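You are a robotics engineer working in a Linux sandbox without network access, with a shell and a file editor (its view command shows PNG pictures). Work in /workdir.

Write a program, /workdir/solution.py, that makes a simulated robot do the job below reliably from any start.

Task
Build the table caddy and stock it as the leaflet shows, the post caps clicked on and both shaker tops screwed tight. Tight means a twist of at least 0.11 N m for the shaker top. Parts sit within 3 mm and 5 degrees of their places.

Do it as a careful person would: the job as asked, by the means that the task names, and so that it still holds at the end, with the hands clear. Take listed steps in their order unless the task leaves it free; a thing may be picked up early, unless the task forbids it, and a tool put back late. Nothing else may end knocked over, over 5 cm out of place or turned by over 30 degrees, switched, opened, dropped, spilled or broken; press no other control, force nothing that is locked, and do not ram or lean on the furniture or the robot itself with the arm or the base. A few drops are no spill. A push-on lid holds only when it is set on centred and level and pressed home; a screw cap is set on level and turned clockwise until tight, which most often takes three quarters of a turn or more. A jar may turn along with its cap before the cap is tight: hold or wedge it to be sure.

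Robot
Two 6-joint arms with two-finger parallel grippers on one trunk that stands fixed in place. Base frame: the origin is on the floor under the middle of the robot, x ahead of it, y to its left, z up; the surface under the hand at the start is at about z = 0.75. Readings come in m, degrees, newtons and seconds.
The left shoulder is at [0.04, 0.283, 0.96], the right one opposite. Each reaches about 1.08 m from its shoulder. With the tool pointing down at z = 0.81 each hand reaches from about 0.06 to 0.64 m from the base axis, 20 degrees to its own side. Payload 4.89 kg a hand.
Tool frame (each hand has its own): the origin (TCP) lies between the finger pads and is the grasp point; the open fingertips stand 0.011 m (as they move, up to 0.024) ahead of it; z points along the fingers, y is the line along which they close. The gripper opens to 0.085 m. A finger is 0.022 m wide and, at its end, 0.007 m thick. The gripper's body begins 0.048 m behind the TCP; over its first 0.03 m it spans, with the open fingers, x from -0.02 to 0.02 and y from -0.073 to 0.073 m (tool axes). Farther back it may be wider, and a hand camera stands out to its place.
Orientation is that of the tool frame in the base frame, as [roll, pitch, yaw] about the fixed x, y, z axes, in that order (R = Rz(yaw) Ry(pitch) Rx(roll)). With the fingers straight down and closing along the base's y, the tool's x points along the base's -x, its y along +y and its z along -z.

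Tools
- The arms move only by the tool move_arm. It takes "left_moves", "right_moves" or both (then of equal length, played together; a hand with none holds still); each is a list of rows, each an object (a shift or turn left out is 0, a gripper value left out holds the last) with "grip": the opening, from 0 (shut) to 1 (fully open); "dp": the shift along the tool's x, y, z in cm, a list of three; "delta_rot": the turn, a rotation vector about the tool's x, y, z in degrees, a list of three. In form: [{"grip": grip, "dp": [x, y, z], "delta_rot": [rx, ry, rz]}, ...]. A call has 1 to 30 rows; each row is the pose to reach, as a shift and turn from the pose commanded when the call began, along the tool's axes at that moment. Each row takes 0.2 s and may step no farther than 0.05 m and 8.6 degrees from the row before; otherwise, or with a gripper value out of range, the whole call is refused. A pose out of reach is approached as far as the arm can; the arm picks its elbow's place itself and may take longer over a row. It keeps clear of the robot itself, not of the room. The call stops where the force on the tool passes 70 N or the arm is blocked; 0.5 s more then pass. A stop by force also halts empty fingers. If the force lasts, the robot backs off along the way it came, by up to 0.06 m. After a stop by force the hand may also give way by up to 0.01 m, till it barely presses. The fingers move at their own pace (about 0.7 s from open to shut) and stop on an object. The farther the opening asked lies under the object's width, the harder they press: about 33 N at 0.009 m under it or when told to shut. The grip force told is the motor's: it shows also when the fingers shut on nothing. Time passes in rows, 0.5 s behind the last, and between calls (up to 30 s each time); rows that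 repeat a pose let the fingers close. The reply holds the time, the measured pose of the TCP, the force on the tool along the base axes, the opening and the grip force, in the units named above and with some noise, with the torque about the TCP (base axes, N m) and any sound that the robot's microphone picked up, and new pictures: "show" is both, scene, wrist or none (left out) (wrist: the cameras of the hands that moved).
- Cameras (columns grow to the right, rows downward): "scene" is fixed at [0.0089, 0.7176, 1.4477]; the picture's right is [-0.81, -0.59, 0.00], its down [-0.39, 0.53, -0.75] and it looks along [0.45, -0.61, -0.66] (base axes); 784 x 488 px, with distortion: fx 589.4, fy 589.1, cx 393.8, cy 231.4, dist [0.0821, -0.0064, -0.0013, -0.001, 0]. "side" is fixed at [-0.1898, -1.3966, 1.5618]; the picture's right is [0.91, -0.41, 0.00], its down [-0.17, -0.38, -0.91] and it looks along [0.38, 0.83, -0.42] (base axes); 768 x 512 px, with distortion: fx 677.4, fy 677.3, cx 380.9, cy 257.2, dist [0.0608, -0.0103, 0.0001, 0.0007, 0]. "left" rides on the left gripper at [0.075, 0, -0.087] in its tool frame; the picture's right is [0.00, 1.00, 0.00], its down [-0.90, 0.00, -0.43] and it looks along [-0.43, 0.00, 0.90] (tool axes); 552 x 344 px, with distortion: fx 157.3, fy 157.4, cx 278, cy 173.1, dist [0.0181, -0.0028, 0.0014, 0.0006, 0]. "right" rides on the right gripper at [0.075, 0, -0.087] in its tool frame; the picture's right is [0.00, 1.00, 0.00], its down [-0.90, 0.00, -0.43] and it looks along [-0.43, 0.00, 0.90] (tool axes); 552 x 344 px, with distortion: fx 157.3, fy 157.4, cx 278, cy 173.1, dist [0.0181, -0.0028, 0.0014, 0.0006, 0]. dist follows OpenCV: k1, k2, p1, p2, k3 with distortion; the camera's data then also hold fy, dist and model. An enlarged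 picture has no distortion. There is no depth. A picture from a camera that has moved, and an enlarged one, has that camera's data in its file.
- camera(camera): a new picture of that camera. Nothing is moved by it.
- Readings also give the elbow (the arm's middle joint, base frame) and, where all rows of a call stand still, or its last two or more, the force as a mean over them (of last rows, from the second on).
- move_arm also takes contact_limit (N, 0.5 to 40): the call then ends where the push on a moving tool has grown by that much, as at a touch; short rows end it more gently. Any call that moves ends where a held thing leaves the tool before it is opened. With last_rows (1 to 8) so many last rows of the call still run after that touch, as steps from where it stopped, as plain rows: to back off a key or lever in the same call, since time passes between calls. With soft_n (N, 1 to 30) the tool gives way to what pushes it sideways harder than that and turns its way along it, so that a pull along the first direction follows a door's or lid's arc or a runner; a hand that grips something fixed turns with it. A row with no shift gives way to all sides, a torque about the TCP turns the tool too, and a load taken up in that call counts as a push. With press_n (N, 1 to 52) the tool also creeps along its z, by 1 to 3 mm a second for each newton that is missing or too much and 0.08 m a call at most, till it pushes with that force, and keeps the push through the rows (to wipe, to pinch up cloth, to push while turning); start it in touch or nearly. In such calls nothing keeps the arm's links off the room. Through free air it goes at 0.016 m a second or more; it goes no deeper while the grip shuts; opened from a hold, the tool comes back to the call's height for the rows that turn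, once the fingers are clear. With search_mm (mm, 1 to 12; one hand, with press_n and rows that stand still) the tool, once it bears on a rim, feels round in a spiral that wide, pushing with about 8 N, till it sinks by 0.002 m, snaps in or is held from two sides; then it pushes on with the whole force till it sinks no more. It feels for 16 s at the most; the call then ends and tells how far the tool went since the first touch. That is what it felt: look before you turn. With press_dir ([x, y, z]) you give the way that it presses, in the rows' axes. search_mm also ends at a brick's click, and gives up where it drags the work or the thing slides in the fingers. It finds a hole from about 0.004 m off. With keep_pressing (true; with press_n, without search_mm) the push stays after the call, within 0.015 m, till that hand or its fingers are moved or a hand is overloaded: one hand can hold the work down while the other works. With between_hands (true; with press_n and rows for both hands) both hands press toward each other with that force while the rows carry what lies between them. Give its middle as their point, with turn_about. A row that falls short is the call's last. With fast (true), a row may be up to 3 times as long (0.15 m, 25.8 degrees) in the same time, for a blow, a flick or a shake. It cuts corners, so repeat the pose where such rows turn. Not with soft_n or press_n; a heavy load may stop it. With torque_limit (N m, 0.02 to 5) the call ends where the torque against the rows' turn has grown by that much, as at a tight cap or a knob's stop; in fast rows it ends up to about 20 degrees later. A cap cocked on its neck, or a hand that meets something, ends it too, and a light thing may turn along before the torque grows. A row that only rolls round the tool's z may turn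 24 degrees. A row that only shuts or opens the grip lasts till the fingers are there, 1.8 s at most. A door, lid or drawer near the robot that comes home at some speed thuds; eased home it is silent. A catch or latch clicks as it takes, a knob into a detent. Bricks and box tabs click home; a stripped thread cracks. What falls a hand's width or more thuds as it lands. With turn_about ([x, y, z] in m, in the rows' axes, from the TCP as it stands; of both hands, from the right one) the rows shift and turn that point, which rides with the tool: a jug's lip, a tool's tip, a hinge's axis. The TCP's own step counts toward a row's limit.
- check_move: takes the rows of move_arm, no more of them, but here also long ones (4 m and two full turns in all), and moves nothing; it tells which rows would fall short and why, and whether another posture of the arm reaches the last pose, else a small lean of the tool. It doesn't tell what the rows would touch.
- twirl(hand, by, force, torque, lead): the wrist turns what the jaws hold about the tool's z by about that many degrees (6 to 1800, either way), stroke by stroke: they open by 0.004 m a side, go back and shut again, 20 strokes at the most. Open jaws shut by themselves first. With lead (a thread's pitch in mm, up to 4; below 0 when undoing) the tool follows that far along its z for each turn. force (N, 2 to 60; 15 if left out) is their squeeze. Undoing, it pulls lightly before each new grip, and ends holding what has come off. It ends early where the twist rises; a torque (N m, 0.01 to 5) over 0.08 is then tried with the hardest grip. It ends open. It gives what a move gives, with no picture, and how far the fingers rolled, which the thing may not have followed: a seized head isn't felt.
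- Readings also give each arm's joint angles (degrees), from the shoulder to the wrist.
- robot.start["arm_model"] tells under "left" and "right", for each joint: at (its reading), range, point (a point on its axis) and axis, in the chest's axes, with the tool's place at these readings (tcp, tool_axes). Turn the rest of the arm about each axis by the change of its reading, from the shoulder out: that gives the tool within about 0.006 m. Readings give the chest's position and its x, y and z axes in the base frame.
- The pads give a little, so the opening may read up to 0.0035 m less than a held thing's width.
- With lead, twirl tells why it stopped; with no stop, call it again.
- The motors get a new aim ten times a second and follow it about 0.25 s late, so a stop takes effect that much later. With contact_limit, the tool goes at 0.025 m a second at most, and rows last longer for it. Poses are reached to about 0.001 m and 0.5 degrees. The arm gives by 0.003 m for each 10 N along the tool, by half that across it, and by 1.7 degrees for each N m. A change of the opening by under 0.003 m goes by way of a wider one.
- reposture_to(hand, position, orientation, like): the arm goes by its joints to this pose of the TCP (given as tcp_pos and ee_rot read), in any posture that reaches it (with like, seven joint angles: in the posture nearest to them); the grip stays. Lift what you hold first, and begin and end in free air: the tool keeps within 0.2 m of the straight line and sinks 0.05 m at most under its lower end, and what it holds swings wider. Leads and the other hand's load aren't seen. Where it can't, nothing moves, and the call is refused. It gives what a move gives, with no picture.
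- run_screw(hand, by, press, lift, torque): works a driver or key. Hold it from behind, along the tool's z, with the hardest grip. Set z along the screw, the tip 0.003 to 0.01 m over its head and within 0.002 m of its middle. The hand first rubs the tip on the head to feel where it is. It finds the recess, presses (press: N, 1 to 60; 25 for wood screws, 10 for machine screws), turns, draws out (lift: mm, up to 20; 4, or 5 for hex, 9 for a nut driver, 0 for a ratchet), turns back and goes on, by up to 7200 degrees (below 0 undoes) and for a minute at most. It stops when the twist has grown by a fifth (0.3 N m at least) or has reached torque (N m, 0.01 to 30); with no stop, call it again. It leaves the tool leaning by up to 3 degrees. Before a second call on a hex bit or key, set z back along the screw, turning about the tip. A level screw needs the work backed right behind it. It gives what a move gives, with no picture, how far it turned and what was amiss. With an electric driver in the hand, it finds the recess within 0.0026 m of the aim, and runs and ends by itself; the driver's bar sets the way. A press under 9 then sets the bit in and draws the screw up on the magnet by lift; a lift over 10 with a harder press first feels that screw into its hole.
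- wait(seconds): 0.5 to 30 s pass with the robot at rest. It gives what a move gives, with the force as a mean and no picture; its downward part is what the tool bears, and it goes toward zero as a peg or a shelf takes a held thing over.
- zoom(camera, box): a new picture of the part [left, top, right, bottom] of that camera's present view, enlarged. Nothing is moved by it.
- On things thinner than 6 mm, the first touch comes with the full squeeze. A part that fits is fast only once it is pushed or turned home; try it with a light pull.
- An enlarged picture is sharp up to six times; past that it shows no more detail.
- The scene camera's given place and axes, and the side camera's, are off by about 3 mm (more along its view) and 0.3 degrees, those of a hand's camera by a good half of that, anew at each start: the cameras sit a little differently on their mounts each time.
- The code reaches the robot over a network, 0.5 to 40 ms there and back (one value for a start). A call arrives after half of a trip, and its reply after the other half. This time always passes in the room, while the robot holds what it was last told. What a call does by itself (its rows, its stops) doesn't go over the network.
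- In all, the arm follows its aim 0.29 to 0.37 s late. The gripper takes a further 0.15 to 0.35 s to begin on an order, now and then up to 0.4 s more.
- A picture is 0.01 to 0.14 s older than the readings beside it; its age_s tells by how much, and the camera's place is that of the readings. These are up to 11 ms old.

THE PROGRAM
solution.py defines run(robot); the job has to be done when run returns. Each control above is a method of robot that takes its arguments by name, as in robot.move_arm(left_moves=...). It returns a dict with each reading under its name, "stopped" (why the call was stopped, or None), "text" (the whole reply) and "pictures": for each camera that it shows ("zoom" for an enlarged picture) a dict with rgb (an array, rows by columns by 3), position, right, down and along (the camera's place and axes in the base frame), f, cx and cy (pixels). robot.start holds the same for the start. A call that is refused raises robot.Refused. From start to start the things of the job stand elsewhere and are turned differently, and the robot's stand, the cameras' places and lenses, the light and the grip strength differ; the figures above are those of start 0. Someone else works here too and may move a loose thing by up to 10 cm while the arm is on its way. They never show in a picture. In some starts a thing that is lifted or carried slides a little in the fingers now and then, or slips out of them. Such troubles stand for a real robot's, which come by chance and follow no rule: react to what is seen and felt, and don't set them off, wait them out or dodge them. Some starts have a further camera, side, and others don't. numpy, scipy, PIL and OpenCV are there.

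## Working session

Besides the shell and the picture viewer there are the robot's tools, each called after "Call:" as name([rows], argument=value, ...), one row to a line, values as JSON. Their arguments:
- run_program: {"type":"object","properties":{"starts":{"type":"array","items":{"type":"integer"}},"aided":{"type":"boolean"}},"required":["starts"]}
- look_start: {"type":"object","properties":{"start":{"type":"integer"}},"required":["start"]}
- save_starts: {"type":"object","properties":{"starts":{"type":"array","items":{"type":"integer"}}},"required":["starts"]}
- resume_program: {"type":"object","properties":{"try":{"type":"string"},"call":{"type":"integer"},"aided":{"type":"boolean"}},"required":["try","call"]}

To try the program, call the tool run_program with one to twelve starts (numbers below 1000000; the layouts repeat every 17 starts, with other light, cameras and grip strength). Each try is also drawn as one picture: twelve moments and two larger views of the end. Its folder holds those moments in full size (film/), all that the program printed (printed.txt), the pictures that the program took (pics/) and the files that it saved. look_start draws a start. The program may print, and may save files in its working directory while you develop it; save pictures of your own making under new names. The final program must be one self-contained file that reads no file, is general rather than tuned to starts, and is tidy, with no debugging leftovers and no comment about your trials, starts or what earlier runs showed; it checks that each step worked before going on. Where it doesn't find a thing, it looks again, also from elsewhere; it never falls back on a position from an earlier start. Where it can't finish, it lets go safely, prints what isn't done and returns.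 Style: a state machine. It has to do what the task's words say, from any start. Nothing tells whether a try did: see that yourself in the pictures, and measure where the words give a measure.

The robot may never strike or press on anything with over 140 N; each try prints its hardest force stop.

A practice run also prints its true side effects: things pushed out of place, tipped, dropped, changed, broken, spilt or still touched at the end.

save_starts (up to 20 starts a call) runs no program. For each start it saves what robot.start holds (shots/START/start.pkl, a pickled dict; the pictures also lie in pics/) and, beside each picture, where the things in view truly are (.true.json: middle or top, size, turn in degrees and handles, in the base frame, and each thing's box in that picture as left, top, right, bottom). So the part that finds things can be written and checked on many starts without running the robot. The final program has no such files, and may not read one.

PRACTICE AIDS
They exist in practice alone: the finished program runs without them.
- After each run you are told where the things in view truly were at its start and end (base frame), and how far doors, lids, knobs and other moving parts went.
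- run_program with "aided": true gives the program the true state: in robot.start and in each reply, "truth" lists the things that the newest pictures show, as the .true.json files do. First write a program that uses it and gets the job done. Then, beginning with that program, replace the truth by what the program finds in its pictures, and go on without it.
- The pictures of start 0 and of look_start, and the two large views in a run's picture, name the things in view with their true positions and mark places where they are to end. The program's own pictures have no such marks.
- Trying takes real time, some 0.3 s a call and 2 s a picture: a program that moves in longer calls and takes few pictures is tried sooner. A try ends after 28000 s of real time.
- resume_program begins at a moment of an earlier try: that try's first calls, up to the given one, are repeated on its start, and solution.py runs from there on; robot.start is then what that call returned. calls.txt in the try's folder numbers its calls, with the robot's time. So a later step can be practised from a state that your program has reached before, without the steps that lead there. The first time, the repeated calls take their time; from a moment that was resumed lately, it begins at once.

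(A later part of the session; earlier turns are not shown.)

```bash
cd /workdir; wc -l dev/src/*.py; cat dev/src/10_geom.py dev/src/20_shape.py dev/src/30_parts.py
```

```text
   124 dev/src/10_geom.py
   143 dev/src/20_shape.py
   158 dev/src/30_parts.py
   187 dev/src/40_sight.py
   215 dev/src/45_find.py
   236 dev/src/50_arm.py
   166 dev/src/60_world.py
   144 dev/src/65_moves.py
   220 dev/src/67_finder.py
    61 dev/src/70_grasp.py
   234 dev/src/75_hands.py
   165 dev/src/80_fitter.py
   284 dev/src/90_job.py
  2337 total
"""Build the table caddy and stock it as its leaflet shows.

The program is a state machine (class Job).  It finds every part by fitting a
model of it to pictures from the hand cameras, plans grasps and paths against a
model of the table, and checks each step by sight and touch before it goes on.
Lengths are in metres, except in the drawings of the shapes, which are in mm.
"""
import collections
import functools
import itertools
import math

import cv2
import numpy as np
from scipy import ndimage
from scipy.spatial import ConvexHull
from scipy.spatial.transform import Rotation

MM = 1e-3
X, Y, Z = np.eye(3)
TABLE = 0.75


class Trouble(Exception):
    """A step did not go as planned; the state machine decides what follows."""


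# ------------------------------------------------------------------ geometry

def unit(v):
    v = np.asarray(v, float)
    return v / (np.linalg.norm(v, axis=-1, keepdims=True) + 1e-12)


def norm(v):
    return np.linalg.norm(v, axis=-1)


def pose(R=np.eye(3), p=(0, 0, 0)):
    """The 4 x 4 pose (or stack of poses) with axes R and origin p."""
    R, p = np.asarray(R, float), np.asarray(p, float)
    T = np.zeros(np.broadcast_shapes(R.shape[:-2], p.shape[:-1]) + (4, 4))
    T[..., :3, :3], T[..., :3, 3], T[..., 3, 3] = R, p, 1
    return T


def shift(x=0.0, y=0.0, z=0.0):
    return pose(p=(x, y, z))


def rotation(rotvec):
    return Rotation.from_rotvec(rotvec).as_matrix()


def spin(axis, degrees):
    """A turn (or stack of turns) about an axis through the origin."""
    return pose(rotation(np.radians(degrees)[..., None] * np.asarray(axis, float)))


def inv(T):
    R = np.swapaxes(T[..., :3, :3], -1, -2)
    return pose(R, -(R @ T[..., :3, 3:])[..., 0])


def apply(T, points):
    """Points (N x 3) carried by a pose, or by each of a stack of poses."""
    return np.asarray(points) @ np.swapaxes(T[..., :3, :3], -1, -2) + T[..., None, :3, 3]


def at(T, point):
    return T[..., :3, :3] @ np.asarray(point, float) + T[..., :3, 3]


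def moved(T, by):
    """The pose shifted along the axes that it is given in."""
    return pose(T[..., :3, :3], T[..., :3, 3] + by)


def turned(T, rotvec, about):
    """The pose turned (radians) about a point."""
    R = rotation(rotvec)
    return pose(R @ T[..., :3, :3], (R @ (T[..., :3, 3] - about)[..., None])[..., 0] + about)


def trued(T):
    """The pose without the rounding errors that its axes have gathered."""
    return frame(T[:3, 1], T[:3, 2], T[:3, 3])


def turn_between(A, B):
    """The rotation vector (radians) that takes the axes of A to those of B."""
    return Rotation.from_matrix(B[..., :3, :3] @ np.swapaxes(A[..., :3, :3], -1, -2)).as_rotvec()


def angle_between(A, B):
    return np.degrees(norm(turn_between(A, B)))


def blend(A, B, share):
    share = np.asarray(share, float)[..., None]
    return pose(rotation(share * turn_between(A, B)) @ A[:3, :3], A[:3, 3] + share * (B[:3, 3] - A[:3, 3]))


def swing(a, b):
    """The shortest rotation vector that takes direction a to direction b."""
    axis = np.cross(a, b)
    return unit(axis) * np.arctan2(norm(axis), np.sum(a * b, -1))[..., None]


def tilt(T):
    return np.degrees(np.arccos(np.clip(T[..., 2, 2], -1, 1)))


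def heading(T):
    return math.degrees(math.atan2(T[1, 0], T[0, 0]))


def frame(y, z, origin):
    x, z = unit(np.cross(y, z)), unit(z)
    return pose(np.stack([x, np.cross(z, x), z], -1), origin)


DOWN = pose(np.diag([-1.0, 1.0, -1.0]))


# -------------------------------------------------------------------- shapes

class Shape:
    """A rigid body: solids for hiding and collision, edge samples for fitting.

    An edge sample is a point on the core line of a rounded edge, with the
    edge's direction, the normals of its two faces and its radius."""

    def __init__(self, spacing=4.0):
        self.spacing, self.solids, self._samples = spacing, [], []

    def edge(self, start, end, a, b, radius=0.3):
        start, end, a, b = (np.array(v, float) for v in (start, end, a, b))
        count = max(2, int(norm(end - start) / self.spacing))
        for share in np.arange(1, count + 1) / (count + 1):
            core = start + share * (end - start) - radius * (a + b) / (1 + a @ b)
            self._samples.append([*core * MM, *unit(end - start), *a, *b, radius * MM])

    def rim(self, centre, r, a, b, radius=0.3, arc=(0, 360)):
        """A circular edge; a and b are the normals of its faces as (outward, upward)."""
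        count = max(2, int(math.radians(arc[1] - arc[0]) * r / self.spacing))
        for R in spin(Z, arc[0] + (np.arange(count) + 0.5) / count * (arc[1] - arc[0]))[:, :3, :3]:
            na, nb = R @ unit([a[0], 0, a[1]]), R @ unit([b[0], 0, b[1]])
            core = np.array(centre) + r * R[:, 0] - radius * (na + nb) / (1 + na @ nb)
            self._samples.append([*core * MM, *R[:, 1], *na, *nb, radius * MM])

    def solid(self, low, high, corner=0.0):
        """A box whose upright edges are rounded by corner."""
        low, high = np.minimum(low, high) * MM, np.maximum(low, high) * MM
        self.solids.append(((low + high) / 2, (high - low) / 2, corner * MM))

    def block(self, low, high, corner=0.3, radius=0.3, ends=(-1, 1)):
        """A solid with its edges: the upright ones, and the rims at the given ends."""
        self.solid(low, high, corner if corner > 1 else 0)
        low, high = np.minimum(low, high).astype(float), np.maximum(low, high).astype(float)
        middle, half = (low + high) / 2, (high - low) / 2
        for k, (a, b) in enumerate([(X, Y), (Y, -X), (-X, -Y), (-Y, X)]):
            upright = middle + (a + b) * half
            self.edge(upright - half * Z, upright + half * Z, a, b, corner)
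            for end in ends:
                side, reach = middle + (a + end * Z) * half, b * (half - corner)
                if norm(reach) > 0.5:
                    self.edge(side - reach, side + reach, a, end * Z, radius)
                if corner > 1:
                    self.rim(upright - corner * (a + b) + end * half * Z, corner, (1, 0), (0, end),
                             radius, (90 * k, 90 * k + 90))

    def cylinder(self, r, bottom, top, radius=0.3, ends=(-1, 1), x=0.0, y=0.0):
        self.block((x - r, y - r, bottom), (x + r, y + r, top), r, radius, ends)

    def plate(self, outline, thickness, radius=0.4):
        """The edges of a board with this anticlockwise outline in x and z."""
        points = np.array([(x, 0, z) for x, z in outline], float)
        normals = np.cross(Y, unit(np.roll(points, -1, 0) - points))
        for k, start in enumerate(points):
            for side in (-Y, Y):
                self.edge(start + side * thickness / 2, points[(k + 1) % len(points)] + side * thickness / 2,
                          normals[k], side, radius)
            if np.cross(normals[k - 1], normals[k])[1] < -0.9:
                self.edge(start - Y * thickness / 2, start + Y * thickness / 2, normals[k - 1], normals[k], radius)

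    def add(self, other, T):
        """Join another shape, at a pose that is turned by whole quarter turns only."""
        R, samples = T[:3, :3], np.array(other._samples)
        self._samples += list(np.hstack([apply(T, samples[:, :3]), *(samples[:, k:k + 3] @ R.T for k in (3, 6, 9)), samples[:, 12:]]))
        self.solids += [(at(T, centre), np.abs(R) @ half, corner) for centre, half, corner in other.solids]

    def finish(self):
        samples = np.array(self._samples)
        self.core, self.along, self.a, self.b = (samples[:, k:k + 3] for k in (0, 3, 6, 9))
        self.radius, self.outward = samples[:, 12], unit(self.a + self.b)
        self.skin = self.core + self.radius[:, None] * self.outward
        self.low = np.min([centre - half for centre, half, _ in self.solids], 0)
        self.high = np.max([centre + half for centre, half, _ in self.solids], 0)
        self.middle, self.reach = (self.low + self.high) / 2, norm(self.high - self.low) / 2
        self.hull = self.skin[ConvexHull(self.skin).vertices]
        self.probes = np.vstack([self._frame_of(*solid) for solid in self.solids]).astype(np.float32)
        return self

    def _frame_of(self, centre, half, corner):
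        """Points along the twelve edges of a solid."""
        lines = [np.linspace(-h, h, 2 + int(2 * h / MM / max(4, self.spacing))) for h in half]
        points = np.vstack([np.stack(np.meshgrid(*(line if j == k else line[[0, -1]] for j, line in enumerate(lines))), -1).reshape(-1, 3)
                            for k in range(3)])
        inner = np.clip(points[:, :2], corner - half[:2], half[:2] - corner)
        points[:, :2] = inner + corner * unit(points[:, :2] - inner)
        return centre + points

    def distance(self, points):
        """The signed distance of points (in the shape's frame) from its solids."""
        best = np.full(points.shape[:-1], np.inf, np.float32)
        for centre, half, corner in self.solids:
            x, y, z = (np.abs(points[..., k] - np.float32(centre[k])) - np.float32(half[k] - corner * (k < 2))
                       for k in range(3))
            side = np.hypot(np.maximum(x, 0), np.maximum(y, 0)) + np.minimum(np.maximum(x, y), 0) - np.float32(corner)
            best = np.minimum(best, np.hypot(np.maximum(side, 0), np.maximum(z, 0)) + np.minimum(np.maximum(side, z), 0))
        return best

    def nearest(self, points, limit):
        """For each set of points, its least distance from the solids, up to a limit."""
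        near = np.all((points > self.low - limit) & (points < self.high + limit), -1)
        distances = np.full(near.shape, limit, np.float32)
        distances[near] = self.distance(points[near])
        return np.minimum(distances.min(-1), limit)

    def gap(self, other, poses, limit):
        """The gap to another shape at each of its poses in this one's frame, up to a limit."""
        gaps, back = np.full(len(poses), limit), inv(poses)
        near = (self.distance(at(poses, other.middle)) < other.reach + limit) & (other.distance(at(back, self.middle)) < self.reach + limit)
        if near.any():
            gaps[near] = np.minimum(self.nearest(apply(poses[near].astype(np.float32), other.probes), limit),
                                    other.nearest(apply(back[near].astype(np.float32), self.probes), limit))
        return gaps

    def hides(self, eye, points):
        """Which of the points the solids hide from the eye."""
        hidden = np.zeros(len(points), bool)
        ray = eye - points
        ray = np.where(np.abs(ray) < 1e-9, 1e-9, ray)
        for centre, half, corner in self.solids:
            start, half = points - centre, half - 0.2 * MM
            first, second = (-half - start) / ray, (half - start) / ray
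            enter, leave = np.minimum(first, second).max(1), np.maximum(first, second).min(1)
            if corner:
                r = math.hypot(half[0] - corner, half[1] - corner) + corner - 0.3 * MM
                a, b = np.sum(ray[:, :2] ** 2, 1), np.sum(start[:, :2] * ray[:, :2], 1)
                root = np.sqrt(np.maximum(b * b - a * (np.sum(start[:, :2] ** 2, 1) - r * r), 0))
                enter, leave = np.maximum(enter, (-b - root) / a), np.minimum(leave, (-b + root) / a)
            hidden |= np.maximum(enter, 0) < np.minimum(leave, 1)
        return hidden

    def contour(self, eye):
        """Edge points as the eye sees them, their normals, which show, and which are outline."""
        sight = eye - self.core
        front_a, front_b = (np.sum(n * sight, 1) > self.radius for n in (self.a, self.b))
        grazing = unit(np.cross(self.along, sight))
        grazing *= np.sign(np.sum(grazing * self.outward, 1))[:, None]
        outline = front_a != front_b
        normals = np.where(outline[:, None], grazing, self.outward)
        points = self.core + self.radius[:, None] * normals
        return points, normals, outline | (front_a & front_b & (self.radius < 2.5 * MM)), outline



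# ------------------------------------------------------------ the kit's parts

POST = (114, 54.5)
FLOOR, WALL, STUD = 18, 73, 81
SHOULDER, TIGHT, NECK = 64.3, 66.2, 78
MAT_TOP = 8 * MM
CORNERS = list(itertools.product((-1, 1), repeat=2))


def seat(x, y, z=FLOOR, yaw=0):
    return shift(x * MM, y * MM, z * MM) @ spin(Z, yaw)


def base_shape():
    shape = Shape()
    shape.block((-125, -65.8, 0), (125, 65.8, FLOOR), corner=1, radius=1, ends=(1,))
    for a, b in CORNERS:
        for u0, v0, u1, v1 in [(-4.25, -4.25, 9, 9), (-9, 3, -4.25, 9), (3, -9, 9, -4.25), (-9, -9, -3, -3)]:
            shape.block((a * (POST[0] + u0), b * (POST[1] + v0), FLOOR), (a * (POST[0] + u1), b * (POST[1] + v1), WALL), ends=(1,))
        shape.cylinder(3.45, WALL, STUD, radius=1.9, ends=(1,), x=a * POST[0], y=b * POST[1])
    return shape.finish()


def board_shape(right_half):
    """A board from the right half of its outline, which runs from the foot to the top."""
    shape = Shape()
    shape.plate(right_half + [(-x, z) for x, z in reversed(right_half)], 5)
    shape.solid((-max(right_half)[0], -2.5, 0), (max(right_half)[0], 2.5, 55))
    return shape


def handle_shape():
    shape = board_shape([(111, 0), (111, 27.5), (117, 27.5), (117, 0), (127, 0), (127, 55), (61.5, 55), (61.5, 27.5),
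                         (55.5, 27.5), (55.5, 55), (47.5, 55), (47.5, 135), (32.5, 150)])
    shape.plate([(-35, 112), (-35, 136), (35, 136), (35, 112)], 5)
    shape.solid((-47.5, -2.5, 55), (47.5, 2.5, 139))
    shape.solid((-39, -2.5, 139), (39, 2.5, 150))
    return shape.finish()


def pot_shape(neck, top, bore=None):
    shape = Shape(3)
    shape.block((-20.4, -20.4, 0), (20.4, 20.4, SHOULDER), corner=5.8, radius=0.7)
    if top > NECK:
        shape.rim((0, 0, SHOULDER), bore, (-1, 0), (0, 1))
        shape.solid((-neck, -neck, SHOULDER), (neck, neck, top), neck)
    else:
        shape.cylinder(neck, SHOULDER, top, radius=0.4 if bore else 1.4, ends=(1,))
        if bore:
            shape.rim((0, 0, top), bore, (-1, 0), (0, 1))
    return shape.finish()


def lid_shape(r, side, crown, top, bore, crease):
    """A cylinder, bored from below, that tapers to a flat crown."""
    shape, slope = Shape(2), (top - side, r - crown)
    shape.cylinder(r, 0, side, ends=(-1,))
    shape.rim((0, 0, 0), bore, (-1, 0), (0, -1))
    shape.rim((0, 0, side), r, (1, 0), slope)
    shape.rim((0, 0, top), crown, slope, (0, 1), radius=crease)
    shape.solid((-crown, -crown, side), (crown, crown, top), crown)
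    return shape.finish()


def shaker_shape():
    """A pot with its top screwed on."""
    shape = Shape(3)
    shape.block((-20.4, -20.4, 0), (20.4, 20.4, SHOULDER), corner=5.8, radius=0.7)
    shape.add(TOP.shape, seat(0, 0, TIGHT))
    return shape.finish()


def box_shape(length, width, height, radius=0.5, spacing=5):
    shape = Shape(spacing)
    shape.block((-length / 2, -width / 2, 0), (length / 2, width / 2, height), corner=radius, radius=radius)
    return shape.finish()


def mat_shape():
    """The mat.  Fingertips may brush it, so its solid is lower than its edges."""
    shape = box_shape(258, 258, MAT_TOP / MM, spacing=8)
    shape.solids.clear()
    shape.solid((-129, -129, 0), (129, 129, 5))
    return shape.finish()


def rack_shape(boards):
    """The rack with its cheeks; with boards, as it looks when full."""
    shape = Shape(6)
    shape.block((-129.5, -108.5, 0), (129.5, 108.5, 8), ends=(1,))
    for kind, x, y in RACK:
        if boards:
            shape.add(kind.shape, seat(x, y, 8))
        else:
            for side in (-1, 1):
                shape.solid((x - 34, y + side * 3.5, 8), (x + 34, y + side * 10, 21))
    return shape.finish()


class Kind:
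    """A kind of thing: its shape, its colour, and the size of the blob that it makes from above.

    A colour is given by the middle and width of log(red / green) and log(blue / green), and by bounds
    on the log brightness, all taken relative to the room."""

    def __init__(self, name, shape, colour, blob, tint=0.5, flips=()):
        self.name, self.shape, self.colour, self.blob, self.tint = name, shape, colour, blob * MM, tint
        self.flips = np.array([turned(np.eye(4), np.radians(flip), shape.middle) for flip in [0 * Z, *flips]])
        inside = np.random.default_rng(0).uniform(shape.low, shape.high, (20000, 3))
        self.inside = inside[shape.distance(inside) < -1.5 * MM][:40]
        self.sparse, gaps = [], np.ones(len(shape.skin))
        while len(self.sparse) < 110:
            self.sparse.append(gaps.argmax())
            gaps = np.minimum(gaps, norm(shape.skin - shape.skin[gaps.argmax()]))

    def righted(self, T):
        """Of the poses that look the same as T, the most upright."""
        return T @ self.flips[np.argmin(tilt(T @ self.flips).round())]


WALNUT, OAK = (0.25, 0.08, -0.14, 0.1, -9, 9), (0.21, 0.08, -0.34, 0.1, -9, 9)
SLATE = (-0.1, 0.05, 0.12, 0.06, -9, 9)
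BASE = Kind("base", base_shape(), WALNUT, 60)
MAT = Kind("mat", mat_shape(), SLATE, 90)
LONG = Kind("long board", board_shape([(109.5, 0), (109.5, 55)]).finish(), OAK, 30, flips=[180 * Y])
END = Kind("end board", board_shape([(50, 0), (50, 55), (3, 55), (3, 27.5)]).finish(), OAK, 25)
HANDLE = Kind("handle", handle_shape(), OAK, 40)
DIVIDER = Kind("divider", board_shape([(3, 27.5), (3, 0), (51.5, 0), (51.5, 55)]).finish(), WALNUT, 25)
CAP = Kind("post cap", lid_shape(12, 10.8, 8.3, 14.5, 4.8, 2.6), (0.2, 0.12, -0.9, 0.3, -9, 9), 8)
TOP = Kind("shaker top", lid_shape(17.5, 13.2, 14.55, 16.3, 14, 0.3), (-0.02, 0.06, 0.06, 0.08, 0.15, 9), 10)
SALT = Kind("salt pot", pot_shape(13.1, NECK, 10.8), (0, 0.05, 0.03, 0.06, 0.2, 9), 15)
PEPPER = Kind("pepper pot", pot_shape(13.1, NECK, 10.8), (0, 0.12, 0.05, 0.12, -9, -0.1), 15, tint=0.2)
SHAKER = Kind("shaker", shaker_shape(), SALT.colour, 15)
CHILLI = Kind("chilli pot", pot_shape(16.7, 76.7), (0.72, 0.3, -0.02, 0.14, -9, 9), 15)
PICKS = Kind("toothpick pot", pot_shape(13, 80, 15), (-0.4, 0.15, 0.33, 0.13, -9, 9), 15)
WAD = Kind("napkin wad", box_shape(104, 38, 104), (0.04, 0.04, -0.05, 0.05, 0.1, 9), 22, flips=[90 * Y, 180 * Y, 270 * Y])
CARTON = Kind("sugar carton", box_shape(101.8, 38.9, 67.5), (-0.49, 0.13, -0.35, 0.13, -9, 9), 22, flips=[180 * Y])
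LEAFLET, LEAFLET_LEAN = Kind("leaflet", box_shape(150, 426, 300, spacing=12), WAD.colour, 90), 31
RACK = [(DIVIDER, -68, -86), (DIVIDER, 68, -86), (END, -68, -43), (END, 68, -43), (LONG, 0, 0), (LONG, 0, 43), (HANDLE, 0, 86)]
EMPTY_RACK = Kind("rack", rack_shape(False), SLATE, 70)
FULL_RACK = Kind("rack", rack_shape(True), (0.22, 0.08, -0.3, 0.14, -9, 9), 70)
FULL_RACK.inside = np.vstack([kind.inside[:8] + np.array([x, y, 8]) * MM for kind, x, y in RACK])
FLAT, POTS, LIDS = (BASE, MAT, EMPTY_RACK, FULL_RACK), (SALT, PEPPER, CHILLI, PICKS, SHAKER), (CAP, TOP)
BOARDS, PACKS, FIXED = (LONG, END, HANDLE, DIVIDER), (WAD, CARTON), (LONG, END, HANDLE, CAP)

# The leaflet's steps; each lists its parts with their seats in the frame of the base.
STEPS = [
    [(LONG, seat(0, b * POST[1])) for b in (1, -1)],
    [(END, seat(a * POST[0], 0, yaw=90)) for a in (1, -1)],
    [(HANDLE, seat(0, 0))],
    [(DIVIDER, seat(a * 58.5, 0, yaw=90)) for a in (1, -1)],
    [(CAP, seat(a * POST[0], b * POST[1], WALL)) for a, b in CORNERS],
    [(kind, seat(a * 84.4, b * 25.6)) for kind, (a, b) in zip((SALT, CHILLI, PEPPER, PICKS), CORNERS)],
    [(TOP, seat(a * 84.4, -25.6, FLOOR + TIGHT)) for a in (-1, 1)],
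    [(CARTON, seat(0, -27.25))],
    [(WAD, seat(0, 27.25))]]
```

```bash
cd /workdir; cat dev/src/40_sight.py dev/src/45_find.py
```

```text
# ---------------------------------------------------------------------- sight

CAMERA = frame(unit([-0.9026, 0, -0.4305]), unit([-0.4305, 0, 0.9026]), (0.075, 0, -0.087))
FRAME, FOCAL = np.array([552, 344]), 157.3


class Camera:
    """What is known of a hand camera's errors: how it sits, the bias of its given place, its colour cast."""

    def __init__(self):
        self.mount, self.bias, self.count, self.cast = np.zeros(6), np.zeros(6), 0, np.zeros(2)

    def compare(self, given, tcp):
        nominal = tcp @ CAMERA
        self.count += 1
        self.bias += (np.r_[(nominal - given)[:3, 3], turn_between(given, nominal)] - self.bias) / self.count

    def correct(self, given):
        steady = pose(cv2.Rodrigues(self.bias[3:])[0] @ given[:3, :3], given[:3, 3] + self.bias[:3])
        return steady @ pose(cv2.Rodrigues(self.mount[3:])[0], self.mount[:3])


class View:
    """An enlarged picture from a hand camera, and the things that stood in its way."""

    def __init__(self, picture, camera, tcp, screens=()):
        self.rgb, self.camera, self.screens = picture["rgb"], camera, list(screens)
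        self.given = frame(picture["down"], picture["along"], picture["position"])
        camera.compare(self.given, tcp)
        self.focal, self.centre = picture["f"], np.array([picture["cx"], picture["cy"]])
        self.size = np.array(self.rgb.shape[1::-1])
        self.tone = cv2.GaussianBlur(np.sqrt(self.rgb.astype(np.float32) + 8), (0, 0), 0.8)
        self.shrink = min(1.0, (self.given[2, 3] - TABLE) / self.focal / (1.3 * MM))
        self._maps = {}

    @property
    def pose(self):
        return self.camera.correct(self.given)

    @property
    def eye(self):
        return self.pose[:3, 3]

    def project(self, points):
        T = self.pose
        local = (points - T[:3, 3]) @ T[:3, :3]
        return self.focal * local[..., :2] / np.maximum(local[..., 2:], 0.005) + self.centre

    def within(self, pixels, border=2):
        return np.all((pixels > border) & (pixels < self.size - 1 - border), -1)

    def hues(self):
        """The picture, shrunk, as log(red / green), log(blue / green) and log brightness."""
        small = cv2.resize(self.rgb, None, fx=self.shrink, fy=self.shrink, interpolation=cv2.INTER_AREA)
        red, green, blue = np.log(small.astype(np.float32) + 4).transpose(2, 0, 1)
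        return np.dstack([red - green, blue - green, green - np.median(green)])

    def grain(self):
        """The shrunk picture's edges, as strength times the cosine and sine of twice their direction."""
        small = cv2.resize(np.sqrt(self.rgb.astype(np.float32) + 8), None, fx=self.shrink, fy=self.shrink, interpolation=cv2.INTER_AREA)
        dx, dy = (cv2.Sobel(small, -1, *order) / 8 for order in ((1, 0), (0, 1)))
        doubled = np.dstack([np.sum(dx * dx - dy * dy, 2), np.sum(2 * dx * dy, 2)])
        return cv2.GaussianBlur(doubled / (norm(doubled)[..., None] + 0.45 ** 2), (0, 0), 0.7)

    def likeness(self, colour):
        """A map of how well the shrunk picture matches a colour; the last one is kept."""
        if colour not in self._maps:
            red, red_width, blue, blue_width, darkest, lightest = colour
            off = (self.hues[..., :2] - self.camera.cast - (red, blue)) / (red_width, blue_width)
            bounds = np.clip(0.5 + 2.5 * np.minimum(self.hues[..., 2] - darkest, lightest - self.hues[..., 2]), 0, 1)
            self._maps = {colour: cv2.GaussianBlur((bounds / (1 + (np.sum(off ** 2, 2) / 2) ** 2)).astype(np.float32), (0, 0), 0.7)}
        return self._maps[colour]

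    def sample(self, image, pixels):
        """Values of a shrunk picture at pixels of the full one; 0 outside it."""
        return cv2.remap(image, ((pixels + 0.5) * self.shrink - 0.5).astype(np.float32), None, cv2.INTER_LINEAR)

    def resemblance(self, kind, poses):
        """For each pose, sums and their counts: of matching edges, of the colour within, of the colour around."""
        shape, index, count = kind.shape, kind.sparse, len(kind.sparse)
        local = (inv(self.pose) @ poses).astype(np.float32)
        points = apply(local, np.vstack([shape.skin[index], kind.inside, shape.middle]).astype(np.float32))
        rays = points[..., :2] / np.maximum(points[..., 2:], 0.005)
        pixels = np.float32(self.focal) * rays + self.centre.astype(np.float32)
        seen, eye = self.within(pixels), inv(local)[:, :3, 3]
        front_a, front_b = (eye @ n[index].T > np.sum(n * shape.core, 1)[index] for n in (shape.a, shape.b))
        outline = seen[:, :count] & (front_a != front_b)
        shown = outline | (seen[:, :count] & front_a & (shape.radius[index] < 2.5 * MM))
        along = shape.along[index].astype(np.float32) @ np.swapaxes(local[:, :3, :3], 1, 2)
        u, v = (along[..., k] - rays[:, :count, k] * along[..., 2] for k in (0, 1))
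        grain = self.sample(self.grain, pixels[:, :count])
        agree = (grain[..., 0] * (v * v - u * u) - grain[..., 1] * 2 * u * v) / (u * u + v * v + 1e-9)
        outward = np.stack([v, -u], -1) / (np.hypot(u, v)[..., None] + 1e-9)
        outward *= np.sign(np.sum(outward * (pixels[:, :count] - pixels[:, -1:]), -1))[..., None]
        lopsided = norm(np.sum((agree * outline)[..., None] * outward, 1))
        likeness = self.likeness(kind.colour)
        around = self.sample(likeness, pixels[:, :count] + outward * np.float32(3 / self.shrink))
        return np.array([np.sum(agree * shown, 1) - 0.6 * lopsided, shown.sum(1),
                         self.sample(likeness, pixels[:, count:]).sum(1), seen[:, count:].sum(1),
                         np.sum(around * outline, 1), outline.sum(1)])

    def screened(self, points, others=()):
        """Which of the points lie behind the hands or behind one of the others (shape, pose)."""
        hidden, eye, middle = np.zeros(len(points), bool), self.eye, points.mean(0)
        way, spread = unit(middle - eye), norm(points - middle).max()
        for shape, T in [*self.screens, *others]:
            offset = at(T, shape.middle) - eye
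            if norm(offset - way * np.clip(offset @ way, 0, norm(middle - eye))) < shape.reach + spread:
                back = inv(T)
                hidden |= shape.hides(at(back, eye), apply(back, points))
        return hidden

    def edges(self, shape, T, reach, others=()):
        """For each contour point in sight: the picture's edges within reach pixels across it."""
        eye = at(inv(T), self.eye)
        points, normals, shown, outline = shape.contour(eye)
        index = np.flatnonzero(shown & self.within(self.project(apply(T, points))))
        probes = points[index] + 0.4 * MM * normals[index]
        if len(index):
            index = index[~(shape.hides(eye, probes) | self.screened(apply(T, probes), others))]
        if len(index) < 4:
            return None
        points = apply(T, points[index])
        pixels = self.project(points)
        along = unit(self.project(points + MM * shape.along[index] @ T[:3, :3].T) - pixels)
        across = np.stack([-along[:, 1], along[:, 0]], 1)
        line = pixels[:, None] + np.arange(-reach - 2, reach + 3)[:, None] * across[:, None]
        tone = sum(cv2.remap(self.tone, (line + k * along[:, None]).astype(np.float32), None, cv2.INTER_LINEAR,
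                             borderMode=cv2.BORDER_REPLICATE) for k in (-1.5, 0, 1.5))
        slope = norm(tone[:, 2:] - tone[:, :-2]) / 6
        before, here, after = slope[:, :-2], slope[:, 1:-1], slope[:, 2:]
        offsets = np.arange(-reach, reach + 1) + np.clip(
            0.5 * (before - after) / np.minimum(before - 2 * here + after, -1e-6), -0.5, 0.5)
        strengths = ((here > before) & (here >= after)) * here ** 2 / (here ** 2 + 0.25 ** 2)
        return Edges(index, points, across, offsets, strengths, outline[index])

    def gradients(self, edges, middle):
        """How the edges move across themselves with a shift and turn of the thing, and of the mount."""
        T = self.pose
        local = (edges.points - T[:3, 3]) @ T[:3, :3]
        pull = np.column_stack([edges.across, -np.sum(edges.across * local[:, :2], 1) / local[:, 2]]) * self.focal / local[:, 2:]
        world = pull @ T[:3, :3].T
        return np.hstack([world, np.cross(edges.points - middle, world)]), -np.hstack([pull, np.cross(local, pull)])


Edges = collections.namedtuple("Edges", "index points across offsets strengths outline")
Fit = collections.namedtuple("Fit", "pose support count doubt")
MOUNT_PLAY = np.array([0.002] * 3 + [0.003] * 3)


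def freedom(shifts, degrees, T=np.eye(4)):
    """The motions that a fit may make: likely shifts (mm) and turns along the axes of T."""
    return np.kron(np.eye(2), T[:3, :3]) * np.concatenate([np.ones(3) * shifts * MM, np.radians(np.ones(3) * degrees)])


def fit(shape, T, views, free, others=(), reaches=(10, 6, 3), cameras=()):
    """Refine a pose till the shape's contour lies on the pictures' edges; the given cameras are refined with it."""
    state = np.concatenate([np.zeros(6), *(camera.mount / MOUNT_PLAY for camera in cameras)])
    for reach in reaches:
        middle, rows, found = at(T, shape.middle), [], []
        for view in views:
            edges = view.edges(shape, T, reach, others)
            if edges:
                of_thing, of_mount = view.gradients(edges, middle)
                rows.append(np.hstack([of_thing @ free, *(of_mount * MOUNT_PLAY * (c is view.camera) for c in cameras)]))
                found.append(edges)
        if not found:
            return Fit(T, 0.0, 0, np.full(6, np.inf))
        J, offsets, strengths = np.vstack(rows), np.vstack([e.offsets for e in found]), np.vstack([e.strengths for e in found])
        step = np.zeros(len(state))
        for blur in np.geomspace(reach / 2, max(0.7, reach / 5), 8):
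            votes = strengths * np.exp(-0.5 * ((offsets - (J @ step)[:, None]) / blur) ** 2)
            total = votes.sum(1)
            weights = total / (total + 0.2) / blur ** 2
            normal = J.T @ (J * weights[:, None]) + np.eye(len(state))
            step = np.linalg.solve(normal, J.T @ (weights * (votes * offsets).sum(1) / (total + 1e-9)) - state)
        state += step
        motion = free @ step[:6]
        T = trued(moved(turned(T, motion[3:], middle), motion[:3]))
        for k, camera in enumerate(cameras, 1):
            camera.mount = state[6 * k:6 * k + 6] * MOUNT_PLAY
    doubt = np.sqrt(np.diag(free @ np.linalg.inv(normal)[:6, :6] @ free.T))
    return Fit(T, float(np.minimum(total, 1).mean()), len(total), doubt)


# ------------------------------------------------------------ finding a thing

RANDOM = np.random.default_rng(0)
QUARTER_TURNS = pose(Rotation.create_group("O").as_matrix())
CELL = 0.004
GRID = np.stack(np.meshgrid(np.arange(0.16, 1.0, CELL), np.arange(-0.72, 0.76, CELL), [TABLE], indexing="ij"), -1)[:, :, 0]


def cells(points):
    """The cells of GRID under the points."""
    index = np.round((points[..., :2] - GRID[0, 0, :2]) / CELL).astype(int)
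    return np.clip(index[..., 0], 0, GRID.shape[0] - 1), np.clip(index[..., 1], 0, GRID.shape[1] - 1)


def relief(sweeps):
    """Heights above the table (NaN where unseen), from stereo between successive views of sweeps along y."""
    layer, pixel, votes = 0.008, 1.7 * MM, np.zeros((*GRID.shape[:2], 36), np.float32)
    matcher = cv2.StereoSGBM_create(-4, 64, 5, P1=400, P2=3000, disp12MaxDiff=1, uniquenessRatio=12,
                                    speckleWindowSize=60, speckleRange=1, mode=cv2.STEREO_SGBM_MODE_HH)
    for sweep in sweeps:
        for pair in itertools.pairwise(sorted(sweep, key=lambda view: view.eye[1])):
            first, second = pair
            plane = np.stack(np.meshgrid(np.arange(0.1, 1.05, pixel), first.eye[1] + np.arange(-0.32, 0.32, pixel),
                                         [TABLE], indexing="ij"), -1)[:, :, 0]
            pixels = [view.project(plane).astype(np.float32) for view in pair]
            flats = [cv2.remap(view.tone, uv, None, cv2.INTER_LINEAR) for view, uv in zip(pair, pixels)]
            both = first.within(pixels[0]) & second.within(pixels[1])
            parallax = matcher.compute(*(cv2.convertScaleAbs(f, alpha=110 / np.median(f[both])) for f in flats)) / 16 * pixel
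            keep = first.within(pixels[0], 6) & (parallax > -3 * pixel)
            keep &= second.within(second.project(plane - parallax[..., None] * Y), 6)
            rise = parallax[keep] / (parallax[keep] + second.eye[1] - first.eye[1])
            points = plane[keep] + rise[:, None] * (first.eye - plane[keep])
            hits = np.zeros(votes.shape, np.uint8)
            hits[(*cells(points), np.clip(np.round((points[:, 2] - TABLE) / layer).astype(int), 0, 35))] = 1
            votes += ndimage.maximum_filter(hits, (1, 1, 3))
    solid = ndimage.uniform_filter(votes, (3, 3, 1)) > 1.7
    heights = solid.any(2) * np.maximum(34 - np.argmax(solid[..., ::-1], 2), 0) * layer
    covered = sum(view.within(view.project(GRID)) for sweep in sweeps for view in sweep) > 3
    return np.where(covered | solid.any(2), heights, np.nan)


def find_leaflet(heights):
    """The pose of the leaflet with the space behind it, as a list of one or none.  It shows in the relief as a long slope."""
    def densest(values, width):
        marks = np.arange(-1, 1, 0.002)
        counts = np.searchsorted(np.sort(values), marks + width / 2) - np.searchsorted(np.sort(values), marks - width / 2)
        return counts.max(), marks[counts == counts.max()].mean()

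    points = (GRID + heights[..., None] * Z)[(heights > 0.018) & (GRID[..., 0] > 0.6)]
    leans = shift(z=TABLE) @ spin(Z, np.arange(-25, 26)) @ spin(Y, LEAFLET_LEAN)
    lean = max(leans, key=lambda T: densest(apply(inv(T), points)[:, 0], 0.01)[0])
    local, size = apply(inv(lean), points), LEAFLET.shape.high
    depth = densest(local[:, 0], 0.01)[1]
    count, middle = densest(local[np.abs(local[:, 0] - depth) < 0.005, 1], 2 * size[1])
    return [lean @ shift(depth + size[0], middle, depth * math.tan(math.radians(LEAFLET_LEAN)))] * int(count > 150)


def blobs(kind, views, heights):
    """Spots on the table, likeliest first, where the views agree on a blob of the kind's colour (and height)."""
    middle = min(kind.shape.middle[2] + 4 * MM, 0.04)
    share, seen = 0, 0
    for view in views:
        pixels = view.project(GRID + middle * Z)
        share, seen = share + view.sample(view.likeness(kind.colour), pixels), seen + view.within(pixels)
    share = share / np.maximum(seen, 1)
    if kind in (*POTS, TOP):
        share += 0.6 * (np.abs(heights - 0.02) < 0.015 if kind is TOP else np.abs(heights - 0.065) < 0.035)
    size = kind.blob / CELL
    blob = ndimage.gaussian_filter(share, 0.7 * size) - 0.8 * ndimage.gaussian_filter(share, 2.2 * size)
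    peaks = (blob == ndimage.maximum_filter(blob, int(1 + 2 * size))) & (blob > 0.03) & (GRID[..., 1] < 0.62) & (np.abs(GRID[..., 0] - 0.5) < 0.3)
    return (GRID[peaks] + middle * Z)[np.argsort(-blob[peaks])]


def facing(views, point, count=4):
    """Up to count views, spread over those that show the point."""
    shown = sorted((view for view in views if view.within(view.project(point), 15)), key=lambda view: view.eye[1])
    return [shown[k] for k in np.unique(np.linspace(0, len(shown) - 1, count).round().astype(int))] if shown else []


def resemblance(kind, poses, views):
    """A score for each pose, near 1 for the true one.  A thing is likelier to stand than to lean or lie."""
    batches = np.array_split(poses, 1 + len(poses) // 1000)
    edges, shown, within, inside, around, outline = np.hstack([sum(view.resemblance(kind, batch) for view in views) for batch in batches])
    contrast = within / np.maximum(inside, 40) - around / np.maximum(outline, 20)
    return edges / np.maximum(shown, 60) + kind.tint * contrast - 0.04 * np.minimum(tilt(poses) / 15, 1)


def colouring(kind, T, views):
    """From 0 to 1: how much of the thing has the colour of its kind."""
    within, inside = sum(view.resemblance(kind, T[None]) for view in views)[2:4, 0]
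    return within / max(inside, 1)


def stands_out(kind, T, heights):
    """From 0 to 1: how well the relief rises with the thing and falls off around it."""
    within, middle = apply(T, kind.inside), at(T, kind.shape.middle)
    around = middle + (kind.shape.reach + 0.008) * apply(spin(Z, np.arange(0, 360, 15)), X[None])[:, 0]
    return np.mean(heights[cells(within)] > within[:, 2] - TABLE - 0.007) * np.mean(~(heights[cells(around)] > middle[2] - TABLE + 0.012))


def grounded(shape, poses, highest=0.02):
    """The poses, raised or lowered till the thing's lowest point is on the table, or at most so high above it."""
    foot = apply(poses, shape.hull)[..., 2].min(-1) - TABLE
    return moved(poses, (np.clip(foot, 0, highest) - foot)[..., None] * Z)


def jostled(shape, poses, free):
    motion = RANDOM.standard_normal((len(poses), 6)) @ free.T
    return moved(turned(poses, motion[:, 3:], at(poses, shape.middle)), motion[:, :3])


def breed(kind, poses, views, free, resting=True):
    """Breed the likeliest of the poses for some rounds, with ever smaller changes.  Gives the best score and pose."""
    for size in 0.62 ** np.arange(6):
        scores = resemblance(kind, poses, views)
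        best = poses[np.argsort(-scores)[:int(5 + 35 * size)]]
        young = jostled(kind.shape, np.repeat(best, 400 // len(best), 0), free * size)
        if resting:
            rolled = best[0] @ shift(*kind.shape.middle) @ QUARTER_TURNS @ shift(*-kind.shape.middle)
            young = grounded(kind.shape, np.concatenate([young, rolled]))
        poses = np.concatenate([best, young])
    return scores.max(), kind.righted(best[0])


def search(kind, spot, views, enough=9.0):
    """The best score and pose of a thing that stands, leans or lies near a spot."""
    count, results = 6000 if kind in FLAT else 1200, []
    rests = [np.eye(4), spin(X, RANDOM.uniform(10, 50, count)) @ spin(Z, 90 * RANDOM.integers(0, 4, count)),
             RANDOM.choice(QUARTER_TURNS[tilt(QUARTER_TURNS) > 45], count)]
    for rest in rests[:1] if kind in FLAT else rests:
        poses = spin(Z, RANDOM.uniform(0, 360, count)) @ rest @ shift(*-kind.shape.middle)
        poses = grounded(kind.shape, moved(poses, spot + RANDOM.normal(0, 0.3 * kind.blob + MM, (count, 3))), 0)
        if kind in FLAT:
            results.append(breed(kind, poses, views, freedom((10, 10, 0), (0, 0, 6))))
        else:
            results.append(breed(kind, moved(poses, Z * 8 * MM * RANDOM.integers(0, 2, (count, 1))), views, freedom(3, 7)))
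        if results[-1][0] > enough:
            break
    return max(results, key=lambda result: result[0])


def best_fit(shape, starts, views, free, others, reaches=(10, 6, 4, 3)):
    """The best of the fits from several starts; the first start has a small lead."""
    rough = [fit(shape, T, views, free, others, reaches[:-1]) for T in starts]
    best = max(range(len(rough)), key=lambda k: rough[k].support + 0.02 * (k == 0))
    return fit(shape, rough[best].pose, views, free, others, reaches[-1:] * 2)


def hovering(shape, T):
    """How high a thing's lowest point is above the nearest of the usual supports."""
    return min(apply(T, shape.hull)[:, 2].min() - TABLE - np.array([0, MAT_TOP, FLOOR * MM]), key=abs)


def level(shape, T):
    """The pose with its most nearly level face made level, resting on the nearest of the usual supports."""
    up = T[:3, np.argmax(np.abs(T[2, :3]))]
    T = turned(T, swing(up * np.sign(up[2]), Z), at(T, shape.middle))
    return moved(T, -hovering(shape, T) * Z)


def merit(kind, result):
    """The support of a fit, less what speaks against its pose.  A lid on its head looks much like one that hovers."""
    off = abs(hovering(kind.shape, result.pose)) / MM
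    return result.support - 0.03 * (tilt(kind.righted(result.pose)) > 60) - 0.06 * np.clip(off - 1, 0, 3) * (off < 8)


def identify(kind, guess, views, others):
    """The best fit of a loose thing near a guessed pose, from close views."""
    shape, reaches = kind.shape, (10, 6, 4, 3, 2)
    if kind in BOARDS and tilt(guess) < 4:
        standing = fit(shape, guess, views, freedom((2, 1, 0.3), (2, 0.02, 0.7), guess), others, reaches)
        if standing.support > 0.6:
            return standing
    finds = [search(kind, at(guess, shape.middle), views, 0.9)]
    if apply(guess, shape.hull)[:, 2].min() > TABLE + 0.02:
        finds.append(breed(kind, jostled(shape, np.repeat([guess], 1200, 0), freedom(6, 25)), views, freedom(3, 7), resting=False))
    found = max(finds, key=lambda result: result[0])[1]
    starts = [found, level(shape, found), guess]
    if kind in LIDS:
        leans = spin(Z, np.arange(0, 360, 45))[:, None] @ spin(Y, np.array([25, 50, 90, 145]))
        starts += list(shift(*at(found, shape.middle)) @ leans.reshape(-1, 4, 4) @ shift(*-shape.middle))
    if kind in (*LIDS, END, DIVIDER):
        starts += [moved(turned(found, math.pi * found[:3, 1], at(found, shape.middle)), Z * rise * MM) for rise in (-3, 0, 3)]
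    fits = [fit(shape, T, views, freedom(3, 10 if kind in LIDS else 3), others, reaches) for T in starts]
    best = max(fits, key=lambda result: merit(kind, result))
    resting = level(shape, best.pose)
    if norm(apply(resting, shape.hull) - apply(best.pose, shape.hull)).max() < 4 * MM:
        resting = fit(shape, resting, views, freedom((2, 2, 0.2), (0.1, 0.1, 3)), others, reaches[1:])
        best = resting if resting.support > best.support - 0.05 else best
    return best._replace(pose=kind.righted(best.pose))


def detect(kind, views, heights, taken, tries, least=0.3):
    """Likely poses of things of a kind, with their scores, best first, away from the (shape, pose) pairs that are taken."""
    def vacant(point):
        return kind in FLAT or all(shape.distance(at(inv(T), point)[None])[0] > 3 * MM for shape, T in taken)

    found = []
    for spot in [spot for spot in blobs(kind, views, heights) if vacant(spot) and facing(views, spot)][:tries]:
        near = facing(views, spot)
        score, T = search(kind, spot, near, 0.9)
        if kind is FULL_RACK:
            slots = [T @ spin(Z, turn) @ shift(y=slot * 43 * MM) for turn in (0, 180) for slot in (-2, -1, 0, 1, 2)]
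            score, T = max((breed(kind, S[None], near, freedom((6, 6, 0), (0, 0, 3))) for S in slots), key=lambda result: result[0])
        if kind in (*POTS, *LIDS, CARTON):
            score += 0.3 * (stands_out(kind, T, heights) - 0.7)
        found.append((score, T))
    kept = []
    for score, T in sorted(found, key=lambda entry: -entry[0]):
        middle = at(T, kind.shape.middle)
        if score > least and vacant(middle) and all(norm((middle - at(S, kind.shape.middle))[:2]) > 0.02 for _, S in kept):
            kept.append((score, T))
    return kept
```

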